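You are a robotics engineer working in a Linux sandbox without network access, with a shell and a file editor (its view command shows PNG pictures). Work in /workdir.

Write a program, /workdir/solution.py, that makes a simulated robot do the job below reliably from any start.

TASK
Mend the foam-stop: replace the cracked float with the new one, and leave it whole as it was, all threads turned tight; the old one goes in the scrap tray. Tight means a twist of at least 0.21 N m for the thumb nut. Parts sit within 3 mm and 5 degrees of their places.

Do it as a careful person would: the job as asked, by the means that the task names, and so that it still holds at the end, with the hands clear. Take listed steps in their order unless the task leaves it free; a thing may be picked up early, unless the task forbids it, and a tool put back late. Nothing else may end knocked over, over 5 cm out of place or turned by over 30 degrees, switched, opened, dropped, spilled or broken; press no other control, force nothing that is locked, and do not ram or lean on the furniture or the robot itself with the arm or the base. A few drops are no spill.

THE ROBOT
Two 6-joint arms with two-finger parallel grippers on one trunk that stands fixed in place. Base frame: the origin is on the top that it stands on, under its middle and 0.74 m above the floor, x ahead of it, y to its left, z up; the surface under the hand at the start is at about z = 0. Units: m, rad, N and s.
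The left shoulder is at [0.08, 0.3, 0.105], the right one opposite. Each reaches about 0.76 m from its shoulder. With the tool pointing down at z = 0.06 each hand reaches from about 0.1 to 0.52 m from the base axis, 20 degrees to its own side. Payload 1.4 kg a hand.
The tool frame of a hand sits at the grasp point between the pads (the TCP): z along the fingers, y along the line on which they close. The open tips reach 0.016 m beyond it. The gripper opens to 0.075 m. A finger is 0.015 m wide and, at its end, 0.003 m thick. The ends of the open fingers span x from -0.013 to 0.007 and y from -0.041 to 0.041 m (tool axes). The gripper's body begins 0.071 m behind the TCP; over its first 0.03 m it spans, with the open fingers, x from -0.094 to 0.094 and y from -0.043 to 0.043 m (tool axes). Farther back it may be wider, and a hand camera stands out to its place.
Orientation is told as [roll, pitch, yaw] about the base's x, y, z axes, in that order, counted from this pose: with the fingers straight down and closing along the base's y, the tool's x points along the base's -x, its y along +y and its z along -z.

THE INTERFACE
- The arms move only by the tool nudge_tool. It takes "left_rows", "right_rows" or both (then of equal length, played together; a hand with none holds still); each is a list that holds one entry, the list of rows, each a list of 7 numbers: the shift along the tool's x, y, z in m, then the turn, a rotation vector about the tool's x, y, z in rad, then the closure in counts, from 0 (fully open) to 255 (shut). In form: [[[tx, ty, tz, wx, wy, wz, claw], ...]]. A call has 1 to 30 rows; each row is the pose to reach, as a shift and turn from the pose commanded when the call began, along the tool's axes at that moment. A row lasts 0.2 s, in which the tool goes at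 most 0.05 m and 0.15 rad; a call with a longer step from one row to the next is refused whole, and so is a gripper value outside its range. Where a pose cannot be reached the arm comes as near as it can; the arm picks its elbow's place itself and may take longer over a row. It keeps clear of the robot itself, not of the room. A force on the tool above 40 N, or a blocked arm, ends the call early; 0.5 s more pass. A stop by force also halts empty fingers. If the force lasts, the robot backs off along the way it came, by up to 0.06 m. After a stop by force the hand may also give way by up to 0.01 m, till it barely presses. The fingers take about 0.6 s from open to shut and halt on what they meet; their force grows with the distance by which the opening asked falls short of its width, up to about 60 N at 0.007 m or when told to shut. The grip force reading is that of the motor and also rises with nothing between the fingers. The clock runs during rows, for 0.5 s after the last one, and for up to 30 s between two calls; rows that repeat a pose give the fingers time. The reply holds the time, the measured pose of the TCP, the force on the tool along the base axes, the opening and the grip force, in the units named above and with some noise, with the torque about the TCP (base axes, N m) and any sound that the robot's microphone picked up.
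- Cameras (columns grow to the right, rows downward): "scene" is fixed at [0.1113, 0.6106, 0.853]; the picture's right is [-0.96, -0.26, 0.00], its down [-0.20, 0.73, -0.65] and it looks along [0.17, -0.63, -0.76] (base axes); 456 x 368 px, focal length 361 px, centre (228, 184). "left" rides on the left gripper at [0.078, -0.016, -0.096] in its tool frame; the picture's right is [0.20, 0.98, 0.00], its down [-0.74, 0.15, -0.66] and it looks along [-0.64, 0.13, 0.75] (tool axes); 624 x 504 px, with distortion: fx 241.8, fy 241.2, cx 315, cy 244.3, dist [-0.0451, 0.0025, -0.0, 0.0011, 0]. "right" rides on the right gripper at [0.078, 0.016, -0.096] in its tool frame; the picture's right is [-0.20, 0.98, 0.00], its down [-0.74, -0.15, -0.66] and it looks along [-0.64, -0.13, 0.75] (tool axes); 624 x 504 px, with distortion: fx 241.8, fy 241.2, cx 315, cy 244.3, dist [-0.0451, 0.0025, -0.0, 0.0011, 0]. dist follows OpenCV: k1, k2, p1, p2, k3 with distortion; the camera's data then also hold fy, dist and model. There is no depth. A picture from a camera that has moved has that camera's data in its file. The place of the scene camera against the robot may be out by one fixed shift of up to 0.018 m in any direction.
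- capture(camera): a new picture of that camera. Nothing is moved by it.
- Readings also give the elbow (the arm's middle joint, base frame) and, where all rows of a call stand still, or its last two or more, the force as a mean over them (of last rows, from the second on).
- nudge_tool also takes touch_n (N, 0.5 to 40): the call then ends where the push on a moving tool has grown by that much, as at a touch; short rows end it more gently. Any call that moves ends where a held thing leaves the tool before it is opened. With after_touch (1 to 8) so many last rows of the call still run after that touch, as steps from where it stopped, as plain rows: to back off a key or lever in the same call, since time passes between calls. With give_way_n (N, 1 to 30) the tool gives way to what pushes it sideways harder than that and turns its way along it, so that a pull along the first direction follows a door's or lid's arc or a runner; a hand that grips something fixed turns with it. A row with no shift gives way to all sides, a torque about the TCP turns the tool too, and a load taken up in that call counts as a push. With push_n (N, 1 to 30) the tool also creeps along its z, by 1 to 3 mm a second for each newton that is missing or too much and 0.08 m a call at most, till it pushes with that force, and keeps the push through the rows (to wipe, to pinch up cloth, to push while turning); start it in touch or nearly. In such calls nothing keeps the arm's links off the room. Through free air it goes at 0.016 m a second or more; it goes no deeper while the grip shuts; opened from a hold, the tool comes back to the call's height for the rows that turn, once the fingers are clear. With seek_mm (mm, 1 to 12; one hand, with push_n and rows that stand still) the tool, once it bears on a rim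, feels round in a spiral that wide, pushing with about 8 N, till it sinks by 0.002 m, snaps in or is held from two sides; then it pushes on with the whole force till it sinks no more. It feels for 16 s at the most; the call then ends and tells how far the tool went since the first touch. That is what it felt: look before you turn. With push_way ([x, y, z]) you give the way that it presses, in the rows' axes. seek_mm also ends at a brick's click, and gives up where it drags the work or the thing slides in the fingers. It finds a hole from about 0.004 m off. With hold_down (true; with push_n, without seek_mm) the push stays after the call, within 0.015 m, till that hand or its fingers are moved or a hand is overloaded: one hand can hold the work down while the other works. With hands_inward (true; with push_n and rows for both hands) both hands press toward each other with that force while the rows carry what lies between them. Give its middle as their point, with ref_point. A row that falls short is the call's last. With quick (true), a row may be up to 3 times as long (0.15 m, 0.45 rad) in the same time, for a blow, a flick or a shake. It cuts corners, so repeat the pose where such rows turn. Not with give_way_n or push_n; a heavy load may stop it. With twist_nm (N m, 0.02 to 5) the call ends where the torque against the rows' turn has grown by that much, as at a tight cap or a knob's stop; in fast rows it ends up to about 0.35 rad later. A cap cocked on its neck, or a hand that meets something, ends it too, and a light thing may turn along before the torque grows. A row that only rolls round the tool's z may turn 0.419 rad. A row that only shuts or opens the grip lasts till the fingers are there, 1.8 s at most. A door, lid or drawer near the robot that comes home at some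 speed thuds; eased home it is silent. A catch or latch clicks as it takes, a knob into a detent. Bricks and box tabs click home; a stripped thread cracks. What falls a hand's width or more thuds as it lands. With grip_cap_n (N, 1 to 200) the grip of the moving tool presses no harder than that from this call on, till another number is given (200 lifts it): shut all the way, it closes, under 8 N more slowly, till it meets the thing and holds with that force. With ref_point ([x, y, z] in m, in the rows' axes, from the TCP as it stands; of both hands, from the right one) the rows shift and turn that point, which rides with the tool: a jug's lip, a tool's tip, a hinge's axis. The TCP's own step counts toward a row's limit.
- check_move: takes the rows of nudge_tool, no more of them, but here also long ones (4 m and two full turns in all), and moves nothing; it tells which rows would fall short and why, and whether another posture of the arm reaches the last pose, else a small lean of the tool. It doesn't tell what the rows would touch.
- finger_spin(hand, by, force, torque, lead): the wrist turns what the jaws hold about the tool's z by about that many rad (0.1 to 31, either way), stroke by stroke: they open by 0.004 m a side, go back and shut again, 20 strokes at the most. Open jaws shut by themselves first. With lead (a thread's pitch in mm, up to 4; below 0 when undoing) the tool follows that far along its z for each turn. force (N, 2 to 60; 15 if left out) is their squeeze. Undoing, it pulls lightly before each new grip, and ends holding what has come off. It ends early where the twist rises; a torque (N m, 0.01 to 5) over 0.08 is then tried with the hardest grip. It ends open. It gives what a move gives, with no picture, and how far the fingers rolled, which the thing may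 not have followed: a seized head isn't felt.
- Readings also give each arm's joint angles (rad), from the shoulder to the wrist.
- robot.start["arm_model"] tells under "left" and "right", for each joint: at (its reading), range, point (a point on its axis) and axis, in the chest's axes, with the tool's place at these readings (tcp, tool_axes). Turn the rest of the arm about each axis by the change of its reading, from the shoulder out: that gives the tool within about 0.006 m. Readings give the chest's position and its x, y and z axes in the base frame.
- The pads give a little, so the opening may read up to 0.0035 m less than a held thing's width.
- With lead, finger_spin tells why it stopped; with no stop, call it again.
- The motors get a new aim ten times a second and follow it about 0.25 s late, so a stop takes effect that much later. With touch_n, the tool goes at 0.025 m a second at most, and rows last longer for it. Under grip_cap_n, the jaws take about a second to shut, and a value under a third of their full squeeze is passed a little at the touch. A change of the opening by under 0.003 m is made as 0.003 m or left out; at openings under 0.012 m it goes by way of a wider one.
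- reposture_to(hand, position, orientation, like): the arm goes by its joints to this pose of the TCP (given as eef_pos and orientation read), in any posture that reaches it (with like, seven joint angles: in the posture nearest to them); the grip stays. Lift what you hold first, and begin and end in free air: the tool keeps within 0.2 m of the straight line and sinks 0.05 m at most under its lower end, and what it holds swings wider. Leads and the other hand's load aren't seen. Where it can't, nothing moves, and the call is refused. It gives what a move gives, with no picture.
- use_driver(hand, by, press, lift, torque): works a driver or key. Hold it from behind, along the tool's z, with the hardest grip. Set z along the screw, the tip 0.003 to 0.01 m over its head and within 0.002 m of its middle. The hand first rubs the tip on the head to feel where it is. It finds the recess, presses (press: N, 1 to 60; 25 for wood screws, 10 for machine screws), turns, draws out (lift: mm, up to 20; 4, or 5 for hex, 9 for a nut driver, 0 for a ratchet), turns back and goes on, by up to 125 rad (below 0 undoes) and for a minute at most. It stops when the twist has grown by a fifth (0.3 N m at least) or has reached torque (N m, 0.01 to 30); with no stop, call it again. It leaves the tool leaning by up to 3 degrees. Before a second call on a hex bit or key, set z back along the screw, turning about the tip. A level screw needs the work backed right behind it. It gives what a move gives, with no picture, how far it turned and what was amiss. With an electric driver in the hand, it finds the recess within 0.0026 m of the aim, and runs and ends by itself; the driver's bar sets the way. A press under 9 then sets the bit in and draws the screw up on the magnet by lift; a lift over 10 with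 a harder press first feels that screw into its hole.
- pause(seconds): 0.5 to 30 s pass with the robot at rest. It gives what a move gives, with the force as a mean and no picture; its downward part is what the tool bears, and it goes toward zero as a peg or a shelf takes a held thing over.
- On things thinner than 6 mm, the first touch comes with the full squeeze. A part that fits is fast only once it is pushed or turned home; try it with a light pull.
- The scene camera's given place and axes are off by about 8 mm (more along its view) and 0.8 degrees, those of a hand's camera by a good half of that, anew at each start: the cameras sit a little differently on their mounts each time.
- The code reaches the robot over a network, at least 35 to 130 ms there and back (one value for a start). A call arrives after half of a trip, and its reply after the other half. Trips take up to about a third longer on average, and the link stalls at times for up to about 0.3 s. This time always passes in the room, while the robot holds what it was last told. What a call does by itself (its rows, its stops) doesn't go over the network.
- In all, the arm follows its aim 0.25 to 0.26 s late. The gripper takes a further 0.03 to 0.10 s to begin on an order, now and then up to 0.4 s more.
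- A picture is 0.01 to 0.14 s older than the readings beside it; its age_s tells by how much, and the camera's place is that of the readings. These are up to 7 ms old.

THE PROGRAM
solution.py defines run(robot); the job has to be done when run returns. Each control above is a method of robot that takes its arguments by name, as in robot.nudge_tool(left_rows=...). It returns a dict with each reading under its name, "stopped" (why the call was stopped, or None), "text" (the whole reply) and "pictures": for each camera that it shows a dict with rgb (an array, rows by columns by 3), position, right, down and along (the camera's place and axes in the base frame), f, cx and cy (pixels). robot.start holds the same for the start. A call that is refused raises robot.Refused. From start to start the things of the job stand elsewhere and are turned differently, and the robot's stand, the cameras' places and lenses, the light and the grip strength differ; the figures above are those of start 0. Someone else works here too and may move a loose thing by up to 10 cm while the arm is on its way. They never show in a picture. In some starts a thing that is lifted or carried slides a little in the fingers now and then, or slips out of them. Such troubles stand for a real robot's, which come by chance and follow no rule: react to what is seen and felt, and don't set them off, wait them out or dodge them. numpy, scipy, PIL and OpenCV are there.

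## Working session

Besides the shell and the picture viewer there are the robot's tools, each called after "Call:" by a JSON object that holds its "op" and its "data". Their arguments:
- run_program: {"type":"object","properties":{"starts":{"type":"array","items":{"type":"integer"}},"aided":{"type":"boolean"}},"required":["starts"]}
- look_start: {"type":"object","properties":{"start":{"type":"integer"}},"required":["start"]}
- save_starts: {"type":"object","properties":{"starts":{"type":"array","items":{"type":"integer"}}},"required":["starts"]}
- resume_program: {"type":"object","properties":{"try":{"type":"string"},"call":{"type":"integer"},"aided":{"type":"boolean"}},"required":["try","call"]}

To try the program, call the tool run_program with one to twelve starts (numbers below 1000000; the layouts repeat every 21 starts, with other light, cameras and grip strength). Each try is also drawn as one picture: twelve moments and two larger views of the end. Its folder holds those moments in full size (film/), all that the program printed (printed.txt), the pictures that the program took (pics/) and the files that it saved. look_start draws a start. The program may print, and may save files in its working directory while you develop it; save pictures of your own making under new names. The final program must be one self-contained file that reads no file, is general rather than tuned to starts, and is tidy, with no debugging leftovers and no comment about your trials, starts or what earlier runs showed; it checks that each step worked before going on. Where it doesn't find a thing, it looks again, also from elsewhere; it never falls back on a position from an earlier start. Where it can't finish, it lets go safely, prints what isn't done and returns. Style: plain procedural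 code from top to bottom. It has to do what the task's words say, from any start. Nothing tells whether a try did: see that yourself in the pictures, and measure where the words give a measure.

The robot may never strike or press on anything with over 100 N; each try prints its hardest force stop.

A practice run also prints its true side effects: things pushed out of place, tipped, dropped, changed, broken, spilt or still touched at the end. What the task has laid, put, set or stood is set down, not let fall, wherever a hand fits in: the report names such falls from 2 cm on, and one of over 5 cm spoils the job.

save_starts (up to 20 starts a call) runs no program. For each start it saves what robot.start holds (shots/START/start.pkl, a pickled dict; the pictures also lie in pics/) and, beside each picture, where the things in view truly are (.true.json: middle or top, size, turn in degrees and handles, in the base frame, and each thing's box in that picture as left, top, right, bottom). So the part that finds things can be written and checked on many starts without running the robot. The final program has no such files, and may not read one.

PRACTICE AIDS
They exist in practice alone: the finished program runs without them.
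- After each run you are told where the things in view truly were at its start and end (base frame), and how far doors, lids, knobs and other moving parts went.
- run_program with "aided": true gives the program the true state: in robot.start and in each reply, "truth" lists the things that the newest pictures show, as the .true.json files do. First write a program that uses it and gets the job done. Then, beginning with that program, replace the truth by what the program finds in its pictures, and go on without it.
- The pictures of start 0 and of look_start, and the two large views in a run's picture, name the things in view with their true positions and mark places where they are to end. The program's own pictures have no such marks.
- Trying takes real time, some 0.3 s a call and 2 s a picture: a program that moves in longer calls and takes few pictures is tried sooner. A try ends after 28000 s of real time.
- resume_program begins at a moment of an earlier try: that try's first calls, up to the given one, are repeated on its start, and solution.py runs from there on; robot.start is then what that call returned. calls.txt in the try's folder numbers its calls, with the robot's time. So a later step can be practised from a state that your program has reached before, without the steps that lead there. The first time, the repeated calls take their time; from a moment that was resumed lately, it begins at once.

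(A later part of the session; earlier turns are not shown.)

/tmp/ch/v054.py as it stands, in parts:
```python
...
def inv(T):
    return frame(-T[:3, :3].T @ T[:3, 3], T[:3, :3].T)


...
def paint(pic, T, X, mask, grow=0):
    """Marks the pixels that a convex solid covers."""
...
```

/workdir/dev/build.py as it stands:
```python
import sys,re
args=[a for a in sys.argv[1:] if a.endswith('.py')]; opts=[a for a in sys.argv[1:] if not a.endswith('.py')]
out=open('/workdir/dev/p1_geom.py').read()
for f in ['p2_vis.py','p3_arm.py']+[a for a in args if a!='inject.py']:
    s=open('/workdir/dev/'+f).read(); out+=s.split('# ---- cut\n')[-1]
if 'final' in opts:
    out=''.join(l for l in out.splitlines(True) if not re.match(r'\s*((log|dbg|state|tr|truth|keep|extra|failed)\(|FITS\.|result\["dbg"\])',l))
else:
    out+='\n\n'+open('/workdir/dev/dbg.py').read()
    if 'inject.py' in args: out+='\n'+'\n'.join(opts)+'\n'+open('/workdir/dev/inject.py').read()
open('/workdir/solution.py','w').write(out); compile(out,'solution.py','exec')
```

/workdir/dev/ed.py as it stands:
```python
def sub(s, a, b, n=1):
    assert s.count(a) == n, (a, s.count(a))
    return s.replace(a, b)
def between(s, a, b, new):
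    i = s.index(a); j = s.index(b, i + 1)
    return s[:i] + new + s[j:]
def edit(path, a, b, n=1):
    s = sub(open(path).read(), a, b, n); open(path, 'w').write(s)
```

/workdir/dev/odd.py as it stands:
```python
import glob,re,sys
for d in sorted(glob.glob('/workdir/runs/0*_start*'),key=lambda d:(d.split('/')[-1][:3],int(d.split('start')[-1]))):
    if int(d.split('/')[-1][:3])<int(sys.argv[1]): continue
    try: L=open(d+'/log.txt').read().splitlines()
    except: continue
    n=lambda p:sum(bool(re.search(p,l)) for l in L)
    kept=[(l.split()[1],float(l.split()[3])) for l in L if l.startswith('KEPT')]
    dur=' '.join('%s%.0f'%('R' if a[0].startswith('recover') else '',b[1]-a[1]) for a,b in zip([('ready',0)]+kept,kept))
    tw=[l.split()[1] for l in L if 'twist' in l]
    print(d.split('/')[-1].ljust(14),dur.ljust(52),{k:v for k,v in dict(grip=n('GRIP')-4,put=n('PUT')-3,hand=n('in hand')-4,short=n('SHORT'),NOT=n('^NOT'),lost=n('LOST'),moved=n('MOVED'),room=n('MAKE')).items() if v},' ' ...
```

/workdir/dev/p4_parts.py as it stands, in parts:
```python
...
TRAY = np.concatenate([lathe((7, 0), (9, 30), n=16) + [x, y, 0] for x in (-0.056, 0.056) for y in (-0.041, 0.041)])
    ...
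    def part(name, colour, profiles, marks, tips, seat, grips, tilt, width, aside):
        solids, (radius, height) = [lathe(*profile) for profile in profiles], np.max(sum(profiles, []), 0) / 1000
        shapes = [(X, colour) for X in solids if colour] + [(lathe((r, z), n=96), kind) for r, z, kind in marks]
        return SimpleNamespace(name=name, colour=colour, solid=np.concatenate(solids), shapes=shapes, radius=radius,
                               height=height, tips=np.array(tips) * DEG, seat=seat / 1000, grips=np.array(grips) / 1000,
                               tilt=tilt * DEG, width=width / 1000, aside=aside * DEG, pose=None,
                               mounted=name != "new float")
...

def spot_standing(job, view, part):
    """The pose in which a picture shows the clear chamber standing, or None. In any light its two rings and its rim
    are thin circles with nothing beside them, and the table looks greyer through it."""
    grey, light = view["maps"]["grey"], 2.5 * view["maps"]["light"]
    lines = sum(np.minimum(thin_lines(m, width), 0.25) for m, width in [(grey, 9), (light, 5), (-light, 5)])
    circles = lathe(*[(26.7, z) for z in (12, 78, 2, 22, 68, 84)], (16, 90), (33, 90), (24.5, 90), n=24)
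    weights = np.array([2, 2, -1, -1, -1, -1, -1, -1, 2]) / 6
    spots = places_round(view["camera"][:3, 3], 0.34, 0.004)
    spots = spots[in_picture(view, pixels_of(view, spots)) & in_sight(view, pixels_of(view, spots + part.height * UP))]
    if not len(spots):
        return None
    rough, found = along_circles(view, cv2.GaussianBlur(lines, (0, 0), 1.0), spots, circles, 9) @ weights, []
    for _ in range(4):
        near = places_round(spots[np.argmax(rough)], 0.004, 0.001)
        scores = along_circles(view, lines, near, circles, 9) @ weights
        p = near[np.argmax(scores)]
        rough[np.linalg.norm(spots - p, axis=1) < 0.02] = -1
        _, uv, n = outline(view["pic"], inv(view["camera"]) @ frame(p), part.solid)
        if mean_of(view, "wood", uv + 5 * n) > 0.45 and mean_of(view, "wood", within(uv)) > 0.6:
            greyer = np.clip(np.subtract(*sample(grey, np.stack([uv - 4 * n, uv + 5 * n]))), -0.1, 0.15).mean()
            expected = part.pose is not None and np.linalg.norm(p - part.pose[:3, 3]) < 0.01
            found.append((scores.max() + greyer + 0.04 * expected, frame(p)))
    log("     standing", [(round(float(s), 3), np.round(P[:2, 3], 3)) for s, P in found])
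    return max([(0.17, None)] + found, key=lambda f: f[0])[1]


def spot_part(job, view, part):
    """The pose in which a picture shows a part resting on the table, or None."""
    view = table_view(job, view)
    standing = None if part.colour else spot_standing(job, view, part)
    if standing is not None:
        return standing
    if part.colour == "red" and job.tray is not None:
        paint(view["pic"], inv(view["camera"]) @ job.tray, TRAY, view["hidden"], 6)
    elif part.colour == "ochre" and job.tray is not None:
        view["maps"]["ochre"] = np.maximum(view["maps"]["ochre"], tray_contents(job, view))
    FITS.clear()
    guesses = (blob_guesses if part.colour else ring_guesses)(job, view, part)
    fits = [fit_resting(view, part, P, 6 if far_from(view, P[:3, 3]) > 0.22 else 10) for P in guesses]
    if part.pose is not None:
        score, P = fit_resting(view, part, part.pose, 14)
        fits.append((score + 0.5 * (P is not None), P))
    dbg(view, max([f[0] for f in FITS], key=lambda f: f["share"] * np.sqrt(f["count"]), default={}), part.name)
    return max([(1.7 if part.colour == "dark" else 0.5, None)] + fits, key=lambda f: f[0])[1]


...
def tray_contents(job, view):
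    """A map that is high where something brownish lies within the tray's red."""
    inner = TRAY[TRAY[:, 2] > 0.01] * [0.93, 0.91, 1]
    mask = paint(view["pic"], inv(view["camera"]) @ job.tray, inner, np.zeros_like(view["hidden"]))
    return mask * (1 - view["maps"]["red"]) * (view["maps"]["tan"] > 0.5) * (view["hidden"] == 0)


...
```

```bash
cd /workdir/dev; cat /tmp/ch/v054.txt | head -70; grep lying /tmp/ch/base.txt | head -20
```

```text
blind upright none 021_start4/pics/185_right.png d 0.17 obl 69  
known upright none 021_start4/pics/185_right.png d 0.17 obl 69  
blind lying none 022_start6/pics/226_right.png d 0.16 obl 74  
blind lying none 022_start6/pics/210_right.png d 0.16 obl 75  
blind lying none 022_start6/pics/215_right.png d 0.16 obl 75  
blind lying none 022_start6/pics/221_right.png d 0.16 obl 74  
blind absent WRONG 024_start12/pics/230_right.png d 0.27 obl 28 got [-0.01  0.29] tip 90 from 0.59 err 609
blind absent WRONG 024_start12/pics/234_left.png d 0.62 obl 69 got [-0.01 -0.25] tip 90 from 0.57 err 166
blind upright none 024_start13/pics/187_right.png d 0.28 obl 77  
blind lying none 024_start8/pics/196_right.png d 0.22 obl 68  
blind upright none 024_start9/pics/191_right.png d 0.22 obl 75  
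known upright none 024_start9/pics/191_right.png d 0.22 obl 75  
blind absent WRONG 030_start22/pics/218_right.png d 0.17 obl 11 got [ 0.33 -0.29] tip 90 from 0.21 err 10
blind upright none 030_start22/pics/232_right.png d 0.15 obl 79  
known upright none 030_start22/pics/232_right.png d 0.15 obl 79  
blind lying none 030_start22/pics/196_right.png d 0.22 obl 68  
blind absent WRONG 030_start24/pics/186_right.png d 0.32 obl 56 got [-0.01  0.28] tip 90 from 0.58 err 533
blind upright none 032_start17/pics/202_right.png d 0.30 obl 77  
blind upright none 032_start25/pics/187_right.png d 0.18 obl 70  
known upright none 032_start25/pics/187_right.png d 0.18 obl 70  
blind lying none 032_start25/pics/229_right.png d 0.15 obl 81  
blind lying none 032_start28/pics/259_right.png d 0.14 obl 83  
blind lying none 032_start28/pics/213_left.png d 0.51 obl 78  
blind upright WRONG 034_start30/pics/255_right.png d 0.14 obl 71 got [ 0.6  -0.23] tip 0 from 0.38 err 281
blind upright none 034_start30/pics/181_right.png d 0.33 obl 79  
blind absent WRONG 034_start33/pics/187_right.png d 0.27 obl 28 got [-0.01  0.29] tip 90 from 0.59 err 608
blind lying WRONG 034_start33/pics/205_left.png d 0.57 obl 65 got [ 0.01 -0.32] tip 90 from 0.59 err 127
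blind lying none 034_start33/pics/201_left.png d 0.45 obl 58  
blind lying none 034_start36/pics/253_right.png d 0.16 obl 71  
blind absent WRONG 034_start37/pics/179_left.png d 0.00 obl 0 got [ 0.61 -0.01] tip 0 from 0.47 err 325
blind upright none 042_start1004/pics/183_right.png d 0.29 obl 77  
blind upright WRONG 046_start46/pics/187_right.png d 0.19 obl 71 got [ 0.41 -0.39] tip 0 from 0.27 err 117
known upright WRONG 046_start46/pics/187_right.png d 0.19 obl 71 got [ 0.41 -0.39] tip 0 from 0.27 err 117
blind absent WRONG 047_start50/pics/242_right.png d 0.30 obl 42 got [-0.01  0.3 ] tip 90 from 0.60 err 641
blind upright none 047_start50/pics/255_left.png d 0.50 obl 63  
blind upright none 047_start51/pics/177_right.png d 0.24 obl 76  
known upright none 047_start51/pics/177_right.png d 0.24 obl 76  
blind absent WRONG 047_start60/pics/030_left.png d 0.00 obl 0 got [0.31 0.21] tip 90 from 0.30 
blind upright none 050_start73/pics/186_right.png d 0.24 obl 76  
blind absent WRONG 050_start73/pics/197_right.png d 0.19 obl 73 got [ 0.64 -0.36] tip 90 from 0.42 err 227
blind absent WRONG 050_start73/pics/202_right.png d 0.19 obl 74 got [ 0.72 -0.35] tip 90 from 0.49 err 304
blind upright none 050_start78/pics/182_right.png d 0.19 obl 70  
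blind absent WRONG 050_start79/pics/166_left.png d 0.00 obl 0 got [ 0.59 -0.  ] tip 0 from 0.46 err 593
blind upright none 050_start80/pics/183_right.png d 0.29 obl 77  
blind upright none 053_start87/pics/244_right.png d 0.18 obl 69  
known upright none 053_start87/pics/244_right.png d 0.18 obl 69  
blind upright none 053_start88/pics/171_right.png d 0.31 obl 45  
known upright none 053_start88/pics/171_right.png d 0.31 obl 45  
blind absent WRONG 053_start93/pics/174_left.png d 0.62 obl 69 got [0.33 0.22] tip 90 from 0.30 err 546
blind upright none 053_start93/pics/182_right.png d 0.23 obl 74  
('blind', 'absent', 'WRONG') 12 
('blind', 'absent', 'none') 863 
('blind', 'absent', 'ok') 51 [ 2.   4.6 14.3]
('blind', 'lying', 'WRONG') 1 
('blind', 'lying', 'none') 11 
('blind', 'lying', 'ok') 38 [3.8 5.2 8.2]
('blind', 'upright', 'WRONG') 2 
('blind', 'upright', 'none') 16 
('blind', 'upright', 'ok') 306 [2.7 5.  7.4]
('known', 'upright', 'WRONG') 1 
('known', 'upright', 'none') 7 
('known', 'upright', 'ok') 316 [2.7 5.  7.4]
time 0.8094133515046154
blind lying none 022_start6/pics/226_right.png d 0.16 obl 74  
blind lying none 022_start6/pics/210_right.png d 0.16 obl 75  
blind lying none 022_start6/pics/215_right.png d 0.16 obl 75  
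blind lying none 022_start6/pics/221_right.png d 0.16 obl 74  
blind lying none 024_start8/pics/196_right.png d 0.22 obl 68  
blind lying WRONG 030_start22/pics/196_right.png d 0.22 obl 68 got [ 0.47 -0.46] tip 0 from 0.41 err 213
blind lying none 032_start25/pics/229_right.png d 0.15 obl 81  
blind lying WRONG 032_start28/pics/259_right.png d 0.14 obl 83 got [ 0.4  -0.53] tip 0 from 0.27 err 180
blind lying none 032_start28/pics/213_left.png d 0.51 obl 78  
blind lying WRONG 034_start33/pics/205_left.png d 0.57 obl 65 got [ 0.01 -0.32] tip 90 from 0.59 err 127
blind lying none 034_start33/pics/201_left.png d 0.45 obl 58  
blind lying none 034_start36/pics/253_right.png d 0.16 obl 71  
blind lying none 050_start75/pics/226_right.png d 0.15 obl 68  
('blind', 'lying', 'WRONG') 3 
('blind', 'lying', 'none') 10 
('blind', 'lying', 'ok') 37 [3.8 5.2 8.2]
```

```bash
cd /workdir/dev; python3 - <<'EOF'
from ed import edit
edit('p4_parts.py','''    standing = None if part.colour else spot_standing(job, view, part)
    if standing is not None:
        return standing
    if part.colour == "red" and job.tray is not None:
        paint(view["pic"], inv(view["camera"]) @ job.tray, TRAY, view["hidden"], 6)
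    elif part.colour == "ochre" and job.tray is not None:
        view["maps"]["ochre"] = np.maximum(view["maps"]["ochre"], tray_contents(job, view))
''','''    if part.name in ("new float", "chamber") and job.tray is not None:
        paint(view["pic"], inv(view["camera"]) @ job.tray, TRAY, view["hidden"], 6)
    elif part.name == "old float" and job.tray is not None:
        view["maps"]["ochre"] = np.maximum(view["maps"]["ochre"], tray_contents(job, view))
    standing = spot_standing(job, view, part) if part.name == "chamber" else None
    if standing is not None:
        return standing
''')
EOF
python3 build.py p4_parts.py p5_job.py final; python3 lint.py; python3 build.py p4_parts.py p5_job.py
```

```text
unused spot_standing job
```

Call:
{"op": "run_program", "data": {"starts": [107,108,109,110,111,112,113,114,115,116,117,118], "aided": true}}

```text
start 107: the program ran to its end; ended at 473 s after 299 calls; force stops 0; side effects: none; picture: runs/055_start107/film.png
truly, at the start (base frame, m): new float middle [0.363, -0.302, 0.02], turned 174.0 degrees; clear chamber middle [0.295, -0.152, 0.087], turned -90.0 degrees; chamber cover middle [0.295, -0.152, 0.136], turned -90.0 degrees; thumb nut middle [0.295, -0.152, 0.158], turned -90.0 degrees; cracked float middle [0.295, -0.152, 0.07], turned -90.0 degrees; scrap tray top [0.365, 0.315, 0.004], turned -61.0 degrees; scrap tray middle [0.365, 0.315, 0.015], turned -61.0 degrees; leaflet middle [0.534, -0.163, 0.133], turned -83.0 degrees; cup of pale blue paint middle [0.155, 0.128, 0.045], turned -78.0 degrees
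truly, at the end (base frame, m): new float middle [0.294, -0.152, 0.07], turned -154.0 degrees; clear chamber middle [0.295, -0.152, 0.087], turned -91.0 degrees; chamber cover middle [0.295, -0.152, 0.136], turned -61.0 degrees; thumb nut middle [0.295, -0.152, 0.158], turned -132.0 degrees; cracked float middle [0.37, 0.318, 0.024], turned -24.0 degrees; scrap tray top [0.365, 0.315, 0.004], turned -61.0 degrees; scrap tray middle [0.365, 0.315, 0.015], turned -61.0 degrees; cup of pale blue paint middle [0.155, 0.128, 0.045], turned -78.0 degrees; leaflet middle [0.534, -0.163, 0.133], turned -83.0 degrees
The thumb nut took 6.1 turns and a twist of 0.39 N m.
The new float is in, the thumb nut is tight and the old float is in the scrap tray.

start 108: the program ran to its end; ended at 545 s after 342 calls; force stops 0; side effects: none; picture: runs/055_start108/film.png
truly, at the start (base frame, m): new float middle [0.208, -0.21, 0.02], turned 101.0 degrees; clear chamber middle [0.295, -0.152, 0.087], turned -90.0 degrees; chamber cover middle [0.295, -0.152, 0.136], turned -90.0 degrees; thumb nut middle [0.295, -0.152, 0.158], turned -90.0 degrees; cracked float middle [0.295, -0.152, 0.07], turned -90.0 degrees; scrap tray top [0.437, 0.336, 0.004], turned -76.0 degrees; scrap tray middle [0.437, 0.336, 0.015], turned -76.0 degrees; leaflet middle [0.546, -0.156, 0.133], turned -78.0 degrees; cup of pale blue paint middle [0.155, 0.128, 0.045], turned -78.0 degrees
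truly, at the end (base frame, m): new float middle [0.295, -0.151, 0.07], turned 136.0 degrees; clear chamber middle [0.294, -0.152, 0.087], turned -96.0 degrees; chamber cover middle [0.295, -0.153, 0.136], turned -169.0 degrees; thumb nut middle [0.295, -0.152, 0.158], turned -88.0 degrees; cracked float middle [0.438, 0.339, 0.024], turned -21.0 degrees; scrap tray top [0.437, 0.336, 0.004], turned -76.0 degrees; scrap tray middle [0.437, 0.336, 0.015], turned -76.0 degrees; cup of pale blue paint middle [0.155, 0.128, 0.045], turned -78.0 degrees; leaflet middle [0.546, -0.156, 0.133], turned -78.0 degrees
The cover has left the fingers.
The thumb nut has left the fingers.
The thumb nut took 5.9 turns and a twist of 0.51 N m.
The new float is in, the thumb nut is tight and the old float is in the scrap tray.

start 109: the program ran to its end; ended at 491 s after 309 calls; force stops 0; side effects: none; picture: runs/055_start109/film.png
truly, at the start (base frame, m): new float middle [0.3, -0.364, 0.02], turned 73.0 degrees; clear chamber middle [0.295, -0.152, 0.087], turned -90.0 degrees; chamber cover middle [0.295, -0.152, 0.136], turned -90.0 degrees; thumb nut middle [0.295, -0.152, 0.158], turned -90.0 degrees; cracked float middle [0.295, -0.152, 0.07], turned -90.0 degrees; scrap tray top [0.354, 0.353, 0.004], turned -92.0 degrees; scrap tray middle [0.354, 0.353, 0.015], turned -92.0 degrees; leaflet middle [0.489, -0.011, 0.133], turned -84.0 degrees; cup of pale blue paint middle [0.155, 0.128, 0.045], turned -78.0 degrees
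truly, at the end (base frame, m): new float middle [0.294, -0.152, 0.07], turned 120.0 degrees; clear chamber middle [0.296, -0.152, 0.087], turned -90.0 degrees; chamber cover middle [0.295, -0.152, 0.136], turned -86.0 degrees; thumb nut middle [0.295, -0.152, 0.158], turned -77.0 degrees; cracked float middle [0.358, 0.354, 0.024], turned -17.0 degrees; scrap tray top [0.354, 0.353, 0.004], turned -92.0 degrees; scrap tray middle [0.354, 0.353, 0.015], turned -92.0 degrees; cup of pale blue paint middle [0.155, 0.128, 0.045], turned -78.0 degrees; leaflet middle [0.489, -0.011, 0.133], turned -84.0 degrees
The thumb nut took 6.0 turns and a twist of 0.35 N m.
The new float is in, the thumb nut is tight and the old float is in the scrap tray.

start 110: the program ran to its end; ended at 494 s after 304 calls; force stops 0; side effects: none; picture: runs/055_start110/film.png
truly, at the start (base frame, m): new float middle [0.282, -0.24, 0.02], turned 80.0 degrees; clear chamber middle [0.295, -0.102, 0.087], turned -90.0 degrees; chamber cover middle [0.295, -0.102, 0.136], turned -90.0 degrees; thumb nut middle [0.295, -0.102, 0.158], turned -90.0 degrees; scrap tray top [0.431, 0.332, 0.004], turned -93.0 degrees; scrap tray middle [0.431, 0.332, 0.015], turned -93.0 degrees; leaflet middle [0.573, -0.162, 0.133], turned -82.0 degrees; cup of pale blue paint middle [0.155, 0.178, 0.045], turned -78.0 degrees
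truly, at the end (base frame, m): new float middle [0.296, -0.102, 0.07], turned 106.0 degrees; clear chamber middle [0.296, -0.102, 0.087], turned -90.0 degrees; cracked float middle [0.432, 0.333, 0.024], turned -26.0 degrees; scrap tray top [0.431, 0.332, 0.004], turned -93.0 degrees; scrap tray middle [0.431, 0.332, 0.015], turned -93.0 degrees; cup of pale blue paint middle [0.155, 0.178, 0.045], turned -78.0 degrees; leaflet middle [0.573, -0.162, 0.133], turned -82.0 degrees
The thumb nut took 6.1 turns and a twist of 0.43 N m.
The new float is in, the thumb nut is tight and the old float is in the scrap tray.

start 111: the program ran to its end; ended at 500 s after 307 calls; force stops 0; side effects: none; picture: runs/055_start111/film.png
truly, at the start (base frame, m): new float middle [0.31, -0.034, 0.02], turned -97.0 degrees; clear chamber middle [0.295, -0.152, 0.087], turned -90.0 degrees; chamber cover middle [0.295, -0.152, 0.136], turned -90.0 degrees; thumb nut middle [0.295, -0.152, 0.158], turned -90.0 degrees; cracked float middle [0.295, -0.152, 0.07], turned -90.0 degrees; scrap tray top [0.425, 0.316, 0.004], turned -57.0 degrees; scrap tray middle [0.425, 0.316, 0.015], turned -57.0 degrees; leaflet middle [0.558, -0.14, 0.133], turned -100.0 degrees; cup of pale blue paint middle [0.155, 0.128, 0.045], turned -78.0 degrees
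truly, at the end (base frame, m): new float middle [0.294, -0.153, 0.07], turned -98.0 degrees; clear chamber middle [0.294, -0.152, 0.087], turned -88.0 degrees; chamber cover middle [0.295, -0.152, 0.136], turned -73.0 degrees; thumb nut middle [0.295, -0.152, 0.158], turned -67.0 degrees; cracked float middle [0.426, 0.319, 0.024], turned -23.0 degrees; scrap tray top [0.425, 0.316, 0.004], turned -57.0 degrees; scrap tray middle [0.425, 0.316, 0.015], turned -57.0 degrees; cup of pale blue paint middle [0.155, 0.128, 0.045], turned -78.0 degrees; leaflet middle [0.558, -0.14, 0.133], turned -100.0 degrees
The thumb nut took 6.1 turns and a twist of 0.40 N m.
The new float is in, the thumb nut is tight and the old float is in the scrap tray.

start 112: the program ran to its end; ended at 500 s after 309 calls; force stops 0; side effects: none; picture: runs/055_start112/film.png
truly, at the start (base frame, m): new float middle [0.163, -0.421, 0.02], turned -44.0 degrees; clear chamber middle [0.295, -0.152, 0.087], turned -90.0 degrees; chamber cover middle [0.295, -0.152, 0.136], turned -90.0 degrees; thumb nut middle [0.295, -0.152, 0.158], turned -90.0 degrees; cracked float middle [0.295, -0.152, 0.07], turned -90.0 degrees; scrap tray top [0.427, 0.248, 0.004], turned -110.0 degrees; scrap tray middle [0.427, 0.248, 0.015], turned -110.0 degrees; leaflet middle [0.561, -0.25, 0.133], turned -74.0 degrees; cup of pale blue paint middle [0.155, 0.128, 0.045], turned -78.0 degrees
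truly, at the end (base frame, m): new float middle [0.294, -0.153, 0.07], turned 69.0 degrees; clear chamber middle [0.295, -0.151, 0.087], turned -87.0 degrees; chamber cover middle [0.295, -0.151, 0.136], turned -67.0 degrees; thumb nut middle [0.295, -0.152, 0.158], turned -78.0 degrees; cracked float middle [0.429, 0.248, 0.024], turned -35.0 degrees; scrap tray top [0.427, 0.248, 0.004], turned -110.0 degrees; scrap tray middle [0.427, 0.248, 0.015], turned -110.0 degrees; cup of pale blue paint middle [0.155, 0.128, 0.045], turned -78.0 degrees; leaflet middle [0.561, -0.25, 0.133], turned -74.0 degrees
The thumb nut took 6.0 turns and a twist of 0.41 N m.
The new float is in, the thumb nut is tight and the old float is in the scrap tray.

start 113: the program ran to its end; ended at 477 s after 307 calls; force stops 0; side effects: none; picture: runs/055_start113/film.png
truly, at the start (base frame, m): new float middle [0.234, -0.341, 0.02], turned -135.0 degrees; clear chamber middle [0.295, -0.152, 0.087], turned -90.0 degrees; chamber cover middle [0.295, -0.152, 0.136], turned -90.0 degrees; thumb nut middle [0.295, -0.152, 0.158], turned -90.0 degrees; cracked float middle [0.295, -0.152, 0.07], turned -90.0 degrees; scrap tray top [0.417, 0.241, 0.004], turned -61.0 degrees; scrap tray middle [0.417, 0.241, 0.015], turned -61.0 degrees; leaflet middle [0.498, -0.121, 0.133], turned -75.0 degrees; cup of pale blue paint middle [0.155, 0.128, 0.045], turned -78.0 degrees
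truly, at the end (base frame, m): new float middle [0.295, -0.152, 0.07], turned -59.0 degrees; clear chamber middle [0.296, -0.152, 0.087], turned -91.0 degrees; chamber cover middle [0.295, -0.152, 0.136], turned -107.0 degrees; thumb nut middle [0.295, -0.152, 0.158], turned -73.0 degrees; cracked float middle [0.417, 0.244, 0.024], turned -36.0 degrees; scrap tray top [0.417, 0.241, 0.004], turned -61.0 degrees; scrap tray middle [0.417, 0.241, 0.015], turned -61.0 degrees; cup of pale blue paint middle [0.155, 0.128, 0.045], turned -78.0 degrees; leaflet middle [0.498, -0.121, 0.133], turned -75.0 degrees
The thumb nut took 6.1 turns and a twist of 0.44 N m.
The new float is in, the thumb nut is tight and the old float is in the scrap tray.

start 114: the program ran to its end; ended at 477 s after 302 calls; force stops 0; side effects: none; picture: runs/055_start114/film.png
truly, at the start (base frame, m): new float middle [0.219, -0.28, 0.02], turned -73.0 degrees; clear chamber middle [0.295, -0.152, 0.087], turned -90.0 degrees; chamber cover middle [0.295, -0.152, 0.136], turned -90.0 degrees; thumb nut middle [0.295, -0.152, 0.158], turned -90.0 degrees; cracked float middle [0.295, -0.152, 0.07], turned -90.0 degrees; scrap tray top [0.338, 0.245, 0.004], turned -70.0 degrees; scrap tray middle [0.338, 0.245, 0.015], turned -70.0 degrees; cup of pale blue paint middle [0.155, 0.128, 0.045], turned -78.0 degrees; leaflet middle [0.564, -0.004, 0.133], turned -90.0 degrees
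truly, at the end (base frame, m): new float middle [0.294, -0.152, 0.07], turned -15.0 degrees; clear chamber middle [0.294, -0.152, 0.087], turned -88.0 degrees; chamber cover middle [0.295, -0.153, 0.136], turned -66.0 degrees; thumb nut middle [0.295, -0.152, 0.158], turned -86.0 degrees; cracked float middle [0.34, 0.245, 0.024], turned -38.0 degrees; scrap tray top [0.338, 0.245, 0.004], turned -70.0 degrees; scrap tray middle [0.338, 0.245, 0.015], turned -70.0 degrees; cup of pale blue paint middle [0.155, 0.128, 0.045], turned -78.0 degrees; leaflet middle [0.564, -0.004, 0.133], turned -90.0 degrees
The thumb nut took 6.1 turns and a twist of 0.38 N m.
The new float is in, the thumb nut is tight and the old float is in the scrap tray.

start 115: the program ran to its end; ended at 480 s after 297 calls; force stops 0; side effects: none; picture: runs/055_start115/film.png
truly, at the start (base frame, m): new float middle [0.307, -0.311, 0.02], turned 169.0 degrees; clear chamber middle [0.245, -0.152, 0.087], turned -90.0 degrees; chamber cover middle [0.245, -0.152, 0.136], turned -90.0 degrees; thumb nut middle [0.245, -0.152, 0.158], turned -90.0 degrees; cracked float middle [0.245, -0.152, 0.07], turned -90.0 degrees; scrap tray top [0.36, 0.306, 0.004], turned -54.0 degrees; scrap tray middle [0.36, 0.306, 0.015], turned -54.0 degrees; leaflet middle [0.53, -0.052, 0.133], turned -94.0 degrees; cup of pale blue paint middle [0.105, 0.128, 0.045], turned -78.0 degrees
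truly, at the end (base frame, m): new float middle [0.245, -0.153, 0.07], turned -150.0 degrees; clear chamber middle [0.245, -0.152, 0.087], turned -91.0 degrees; chamber cover middle [0.245, -0.152, 0.136], turned -93.0 degrees; thumb nut middle [0.245, -0.152, 0.158], turned -93.0 degrees; cracked float middle [0.363, 0.309, 0.024], turned -20.0 degrees; scrap tray top [0.36, 0.306, 0.004], turned -54.0 degrees; scrap tray middle [0.36, 0.306, 0.015], turned -54.0 degrees; cup of pale blue paint middle [0.105, 0.128, 0.045], turned -78.0 degrees; leaflet middle [0.53, -0.052, 0.133], turned -94.0 degrees
The thumb nut took 6.1 turns and a twist of 0.42 N m.
The new float is in, the thumb nut is tight and the old float is in the scrap tray.

start 116: the program ran to its end; ended at 506 s after 312 calls; force stops 0; side effects: none; picture: runs/055_start116/film.png
truly, at the start (base frame, m): new float middle [0.259, -0.266, 0.02], turned 111.0 degrees; clear chamber middle [0.295, -0.152, 0.087], turned -90.0 degrees; chamber cover middle [0.295, -0.152, 0.136], turned -90.0 degrees; thumb nut middle [0.295, -0.152, 0.158], turned -90.0 degrees; cracked float middle [0.295, -0.152, 0.07], turned -90.0 degrees; scrap tray top [0.385, 0.231, 0.004], turned -109.0 degrees; scrap tray middle [0.385, 0.231, 0.015], turned -109.0 degrees; cup of pale blue paint middle [0.155, 0.128, 0.045], turned -78.0 degrees; leaflet middle [0.614, -0.012, 0.133], turned -92.0 degrees
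truly, at the end (base frame, m): new float middle [0.295, -0.152, 0.07], turned 148.0 degrees; clear chamber middle [0.294, -0.152, 0.087], turned -94.0 degrees; chamber cover middle [0.295, -0.152, 0.136], turned -118.0 degrees; thumb nut middle [0.295, -0.152, 0.158], turned -71.0 degrees; cracked float middle [0.388, 0.233, 0.024], turned -39.0 degrees; scrap tray top [0.385, 0.231, 0.004], turned -109.0 degrees; scrap tray middle [0.385, 0.231, 0.015], turned -109.0 degrees; cup of pale blue paint middle [0.155, 0.128, 0.045], turned -78.0 degrees
The thumb nut took 6.1 turns and a twist of 0.42 N m.
The new float is in, the thumb nut is tight and the old float is in the scrap tray.

start 117: the program ran to its end; ended at 483 s after 308 calls; force stops 0; side effects: none; picture: runs/055_start117/film.png
truly, at the start (base frame, m): new float middle [0.183, -0.192, 0.02], turned 146.0 degrees; clear chamber middle [0.295, -0.152, 0.087], turned -90.0 degrees; chamber cover middle [0.295, -0.152, 0.136], turned -90.0 degrees; thumb nut middle [0.295, -0.152, 0.158], turned -90.0 degrees; cracked float middle [0.295, -0.152, 0.07], turned -90.0 degrees; scrap tray top [0.366, 0.28, 0.004], turned -82.0 degrees; scrap tray middle [0.366, 0.28, 0.015], turned -82.0 degrees; leaflet middle [0.54, -0.194, 0.133], turned -94.0 degrees; cup of pale blue paint middle [0.155, 0.128, 0.045], turned -78.0 degrees
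truly, at the end (base frame, m): new float middle [0.296, -0.152, 0.07], turned 167.0 degrees; clear chamber middle [0.295, -0.152, 0.087], turned -90.0 degrees; chamber cover middle [0.295, -0.152, 0.136], turned -88.0 degrees; thumb nut middle [0.295, -0.152, 0.158], turned -81.0 degrees; cracked float middle [0.372, 0.281, 0.024], turned -31.0 degrees; scrap tray top [0.366, 0.28, 0.004], turned -82.0 degrees; scrap tray middle [0.366, 0.28, 0.015], turned -82.0 degrees; cup of pale blue paint middle [0.155, 0.128, 0.045], turned -78.0 degrees; leaflet middle [0.54, -0.194, 0.133], turned -94.0 degrees
The thumb nut took 6.1 turns and a twist of 0.37 N m.
The new float is in, the thumb nut is tight and the old float is in the scrap tray.

start 118: the program ran to its end; ended at 496 s after 301 calls; force stops 0; side effects: none; picture: runs/055_start118/film.png
truly, at the start (base frame, m): new float middle [0.19, -0.186, 0.02], turned 128.0 degrees; clear chamber middle [0.295, -0.152, 0.087], turned -90.0 degrees; chamber cover middle [0.295, -0.152, 0.136], turned -90.0 degrees; thumb nut middle [0.295, -0.152, 0.158], turned -90.0 degrees; cracked float middle [0.295, -0.152, 0.07], turned -90.0 degrees; scrap tray top [0.353, 0.297, 0.004], turned -88.0 degrees; leaflet middle [0.491, -0.242, 0.133], turned -101.0 degrees; scrap tray middle [0.353, 0.297, 0.015], turned -88.0 degrees; cup of pale blue paint middle [0.155, 0.128, 0.045], turned -78.0 degrees
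truly, at the end (base frame, m): thumb nut middle [0.295, -0.152, 0.158], turned -82.0 degrees; cracked float middle [0.358, 0.298, 0.024], turned -28.0 degrees; scrap tray top [0.353, 0.297, 0.004], turned -88.0 degrees; scrap tray middle [0.353, 0.297, 0.015], turned -88.0 degrees; leaflet middle [0.491, -0.242, 0.133], turned -101.0 degrees
The thumb nut took 6.0 turns and a twist of 0.41 N m.
The new float is in, the thumb nut is tight and the old float is in the scrap tray.
```

```bash
cd /workdir/dev; python3 - <<'EOF'
from ed import edit
edit('p4_parts.py','def spot_standing(job, view, part):','def spot_standing(view, part):')
edit('p4_parts.py','spot_standing(job, view, part) if','spot_standing(view, part) if')
EOF
python3 build.py p4_parts.py p5_job.py final; python3 lint.py; python3 build.py p4_parts.py p5_job.py; python3 odd.py 055
```

```text
055_start107   39 114 23 26 38 30 29 25                             {} -0.06 -0.04 0.01 0.07 0.05 0.05 0.19 0.22 0.25 0.30 0.39
055_start108   42 118 18 R8 0 27 40 33 26 26 18 R15                 {'grip': 1, 'lost': 2} 0.03 0.01 -0.01 0.02 0.02 -0.01 0.03 0.03 -0.03 0.01 0.02 -0.00 -0.00 -0.00 0.04 -0.01 0.16 0.12 0.14 0.19 0.22 0.35 0.34 0.51
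055_start109   42 115 25 27 39 31 26 28                             {'hand': 1} 0.02 0.04 0.10 0.08 0.14 0.19 0.25 0.25 0.35 0.34 0.17
055_start110   43 117 25 27 38 32 28 28                             {} 0.03 0.06 0.09 0.11 0.13 0.18 0.28 0.30 0.43
055_start111   41 123 25 26 39 34 26 36                             {'hand': 1} 0.06 0.15 0.15 0.17 0.21 0.33 0.40
055_start112   72 113 25 27 36 32 26 26                             {} 0.03 0.04 0.08 0.11 0.15 0.16 0.26 0.22 0.41
055_start113   39 115 23 27 36 30 26 26                             {} 0.02 0.13 0.12 0.12 0.18 0.20 0.22 0.27 0.13 0.33 0.44
055_start114   40 113 25 27 35 31 25 27                             {} -0.01 0.04 0.03 0.03 0.08 0.11 0.12 0.17 0.27 0.31 0.38
055_start115   41 118 24 27 38 31 27 26                             {} 0.06 0.04 0.16 0.16 0.20 0.28 0.33 0.42
055_start116   42 131 27 28 37 30 27 26                             {} 0.07 0.05 0.10 0.11 0.10 0.18 0.24 0.28 0.42
055_start117   36 118 25 25 48 32 25 26                             {} 0.05 0.05 0.07 0.09 0.11 0.19 0.17 0.20 0.21 0.28 0.37
055_start118   38 126 26 27 40 34 29 27                             {} 0.04 0.02 0.10 0.10 0.12 0.28 0.23 0.34 0.36 0.41
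```

```bash
cd /workdir/runs; ls -d 010*; ls 010*/; head -c 5000 010*/printed.txt; grep -A45 "KEPT fasten" 055_start111/log.txt | cut -c1-170 | tail -5;  sed -n '/KEPT fasten/,$p' 055_start111/log.txt | cut -c1-170 | tail -42
```

```text
010_start0
calls.txt
film
film.png
log.txt
pics
printed.txt
solution.py
     twist 0.15 at -0.70
     twist 0.15 at -0.62
     twist 0.17 at -0.54
     twist 0.21 at -0.47
     twist 0.33 at -0.39
     TRUE thumb nut [0.295, -0.151, 0.2] yaw -27.0 tilt 3
     off [ 0.82 -0.16 -0.12] None
     off [-0.5   0.5  -0.07] None
     off [-0.22  0.13  2.51] None
     off [ 0.66 -0.69 -2.46] None
t=376 feel 169.6 right [ 295.06 -150.62  170.33] tilt 9.5 y_z 0.0 open 0.0313 grip 24.7 F [0.3, -0.7, 1.3] M [0.06, 0.15, 0.0] None
t=384 roll -0.00..-1.90 right [ 295.76 -148.23  170.48] tilt 1.0 y_z -1.0 open 0.044 grip 0.0 F [0.9, 1.0, 1.7] M [-0.03, -0.04, -0.03] None
t=389 roll -1.90..1.89 right [ 296.55 -153.23  163.84] tilt 1.0 y_z 1.0 open 0.0304 grip 18.4 F [0.2, 1.2, 0.8] M [0.0, -0.19, 0.04] None
t=393 roll 1.89..-1.88 right [ 296.74 -151.32  165.78] tilt 1.0 y_z -1.0 open 0.0445 grip 0.2 F [1.3, 1.4, 0.4] M [0.0, 0.01, -0.01] None
t=399 roll -1.89..1.88 right [ 295.84 -151.26  163.56] tilt 1.3 y_z 1.3 open 0.0306 grip 17.9 F [0.0, 0.3, 1.4] M [0.05, -0.2, 0.02] None
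t=402 roll 1.89..-1.89 right [ 294.53 -151.17  165.7 ] tilt 0.9 y_z -0.8 open 0.0445 grip 0.0 F [1.6, 0.9, 0.9] M [0.01, 0.0, -0.02] None
t=409 roll -1.89..1.89 right [ 296.35 -152.61  166.5 ] tilt 0.8 y_z 0.8 open 0.0309 grip 19.1 F [0.1, 1.2, 0.6] M [-0.01, -0.13, 0.02] None
t=412 roll 1.90..-1.89 right [ 297.75 -149.88  167.2 ] tilt 1.0 y_z -1.0 open 0.0439 grip 0.0 F [0.4, 0.7, 0.5] M [0.0, -0.01, 0.02] None
t=417 roll -1.89..1.89 right [ 296.33 -151.81  165.04] tilt 1.2 y_z 1.2 open 0.0313 grip 16.6 F [2.5, 1.9, 0.3] M [-0.04, 0.07, -0.02] None
t=421 roll 1.89..-1.89 right [ 295.44 -150.29  166.86] tilt 1.0 y_z -1.0 open 0.0444 grip 0.0 F [1.1, 0.4, 0.4] M [0.03, 0.01, -0.02] None
t=426 roll -1.89..1.89 right [ 296.13 -152.31  164.98] tilt 1.3 y_z 1.3 open 0.0313 grip 20.2 F [0.2, 1.4, 0.1] M [-0.09, -0.05, 0.06] None
t=430 roll 1.89..-1.89 right [ 295.75 -152.03  165.49] tilt 1.0 y_z -1.0 open 0.0444 grip 0.1 F [1.2, 0.8, 0.8] M [0.01, 0.01, -0.02] None
t=436 roll -1.89..1.90 right [ 296.47 -152.96  166.33] tilt 1.5 y_z 1.4 open 0.0308 grip 19.5 F [-0.5, 1.4, 0.1] M [-0.03, 0.02, 0.03] None
t=439 roll 1.90..-1.90 right [ 296.41 -149.55  169.14] tilt 1.3 y_z -1.2 open 0.0437 grip 0.1 F [1.7, 0.3, 0.4] M [0.02, -0.03, -0.01] None
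t=445 roll -1.90..1.89 right [ 296.32 -152.79  164.99] tilt 1.3 y_z 1.3 open 0.0306 grip 19.8 F [1.5, 1.1, 2.5] M [-0.2, 0.22, 0.06] None
t=448 roll 1.90..-1.89 right [ 296.13 -151.27  166.23] tilt 1.1 y_z -0.9 open 0.0445 grip 0.2 F [0.8, 0.2, 0.3] M [0.02, 0.02, 0.0] None
t=453 roll -1.90..1.89 right [ 296.22 -151.62  163.85] tilt 1.5 y_z 1.4 open 0.0309 grip 20.2 F [1.0, 2.8, 1.0] M [-0.17, 0.27, 0.04] None
t=457 roll 1.89..-1.89 right [ 296.21 -151.1   165.71] tilt 1.0 y_z -1.0 open 0.044 grip 0.1 F [0.0, 0.5, -0.3] M [-0.01, 0.02, 0.01] None
t=462 roll -1.89..1.89 right [ 296.04 -151.86  163.5 ] tilt 1.5 y_z 1.4 open 0.0315 grip 16.9 F [1.7, 2.2, 2.1] M [-0.16, 0.26, 0.04] None
t=466 roll 1.90..-1.89 right [ 295.44 -151.42  164.91] tilt 1.1 y_z -1.1 open 0.0444 grip 0.0 F [0.2, -0.2, 0.4] M [-0.01, -0.01, -0.05] None
t=472 roll -1.89..1.89 right [ 296.25 -151.75  166.18] tilt 1.2 y_z 1.2 open 0.0313 grip 20.5 F [1.3, 1.0, 3.6] M [-0.13, 0.16, 0.11] None
t=476 roll 1.89..-1.89 right [ 297.16 -150.96  167.39] tilt 1.0 y_z -0.8 open 0.0442 grip 0.1 F [2.0, 1.5, 1.1] M [0.0, 0.0, -0.03] None
t=478 roll -1.89..-1.63 right [ 296.97 -152.4   167.19] tilt 0.7 y_z -0.7 open 0.0308 grip 19.1 F [0.2, 1.3, 0.6] M [-0.01, -0.03, -0.08] stopped in row 3 (right hand): t
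t=480 roll -1.63..-0.82 right [ 295.64 -153.33  165.09] tilt 0.7 y_z -0.6 open 0.0435 grip 0.0 F [-1.3, -0.8, -0.5] M [-0.01, -0.01, 0.06] None
     twist 0.06 at -0.76
     twist 0.15 at -0.70
     twist 0.15 at -0.62
     twist 0.17 at -0.54
     twist 0.21 at -0.47
     twist 0.33 at -0.39
     twist 0.40 at -0.32
TWIST 0.40145421869782516 turns 6.121998499722526
  fit 52 unit [(0.88, 256)]
  fit 53 seated thumb nut [(0.64, 39)]
     seated thumb nut [-0.11  0.12  0.19]
     TRUE thumb nut [0.295, -0.152, 0.158] yaw -67.0 tilt 0
     uneven False
```

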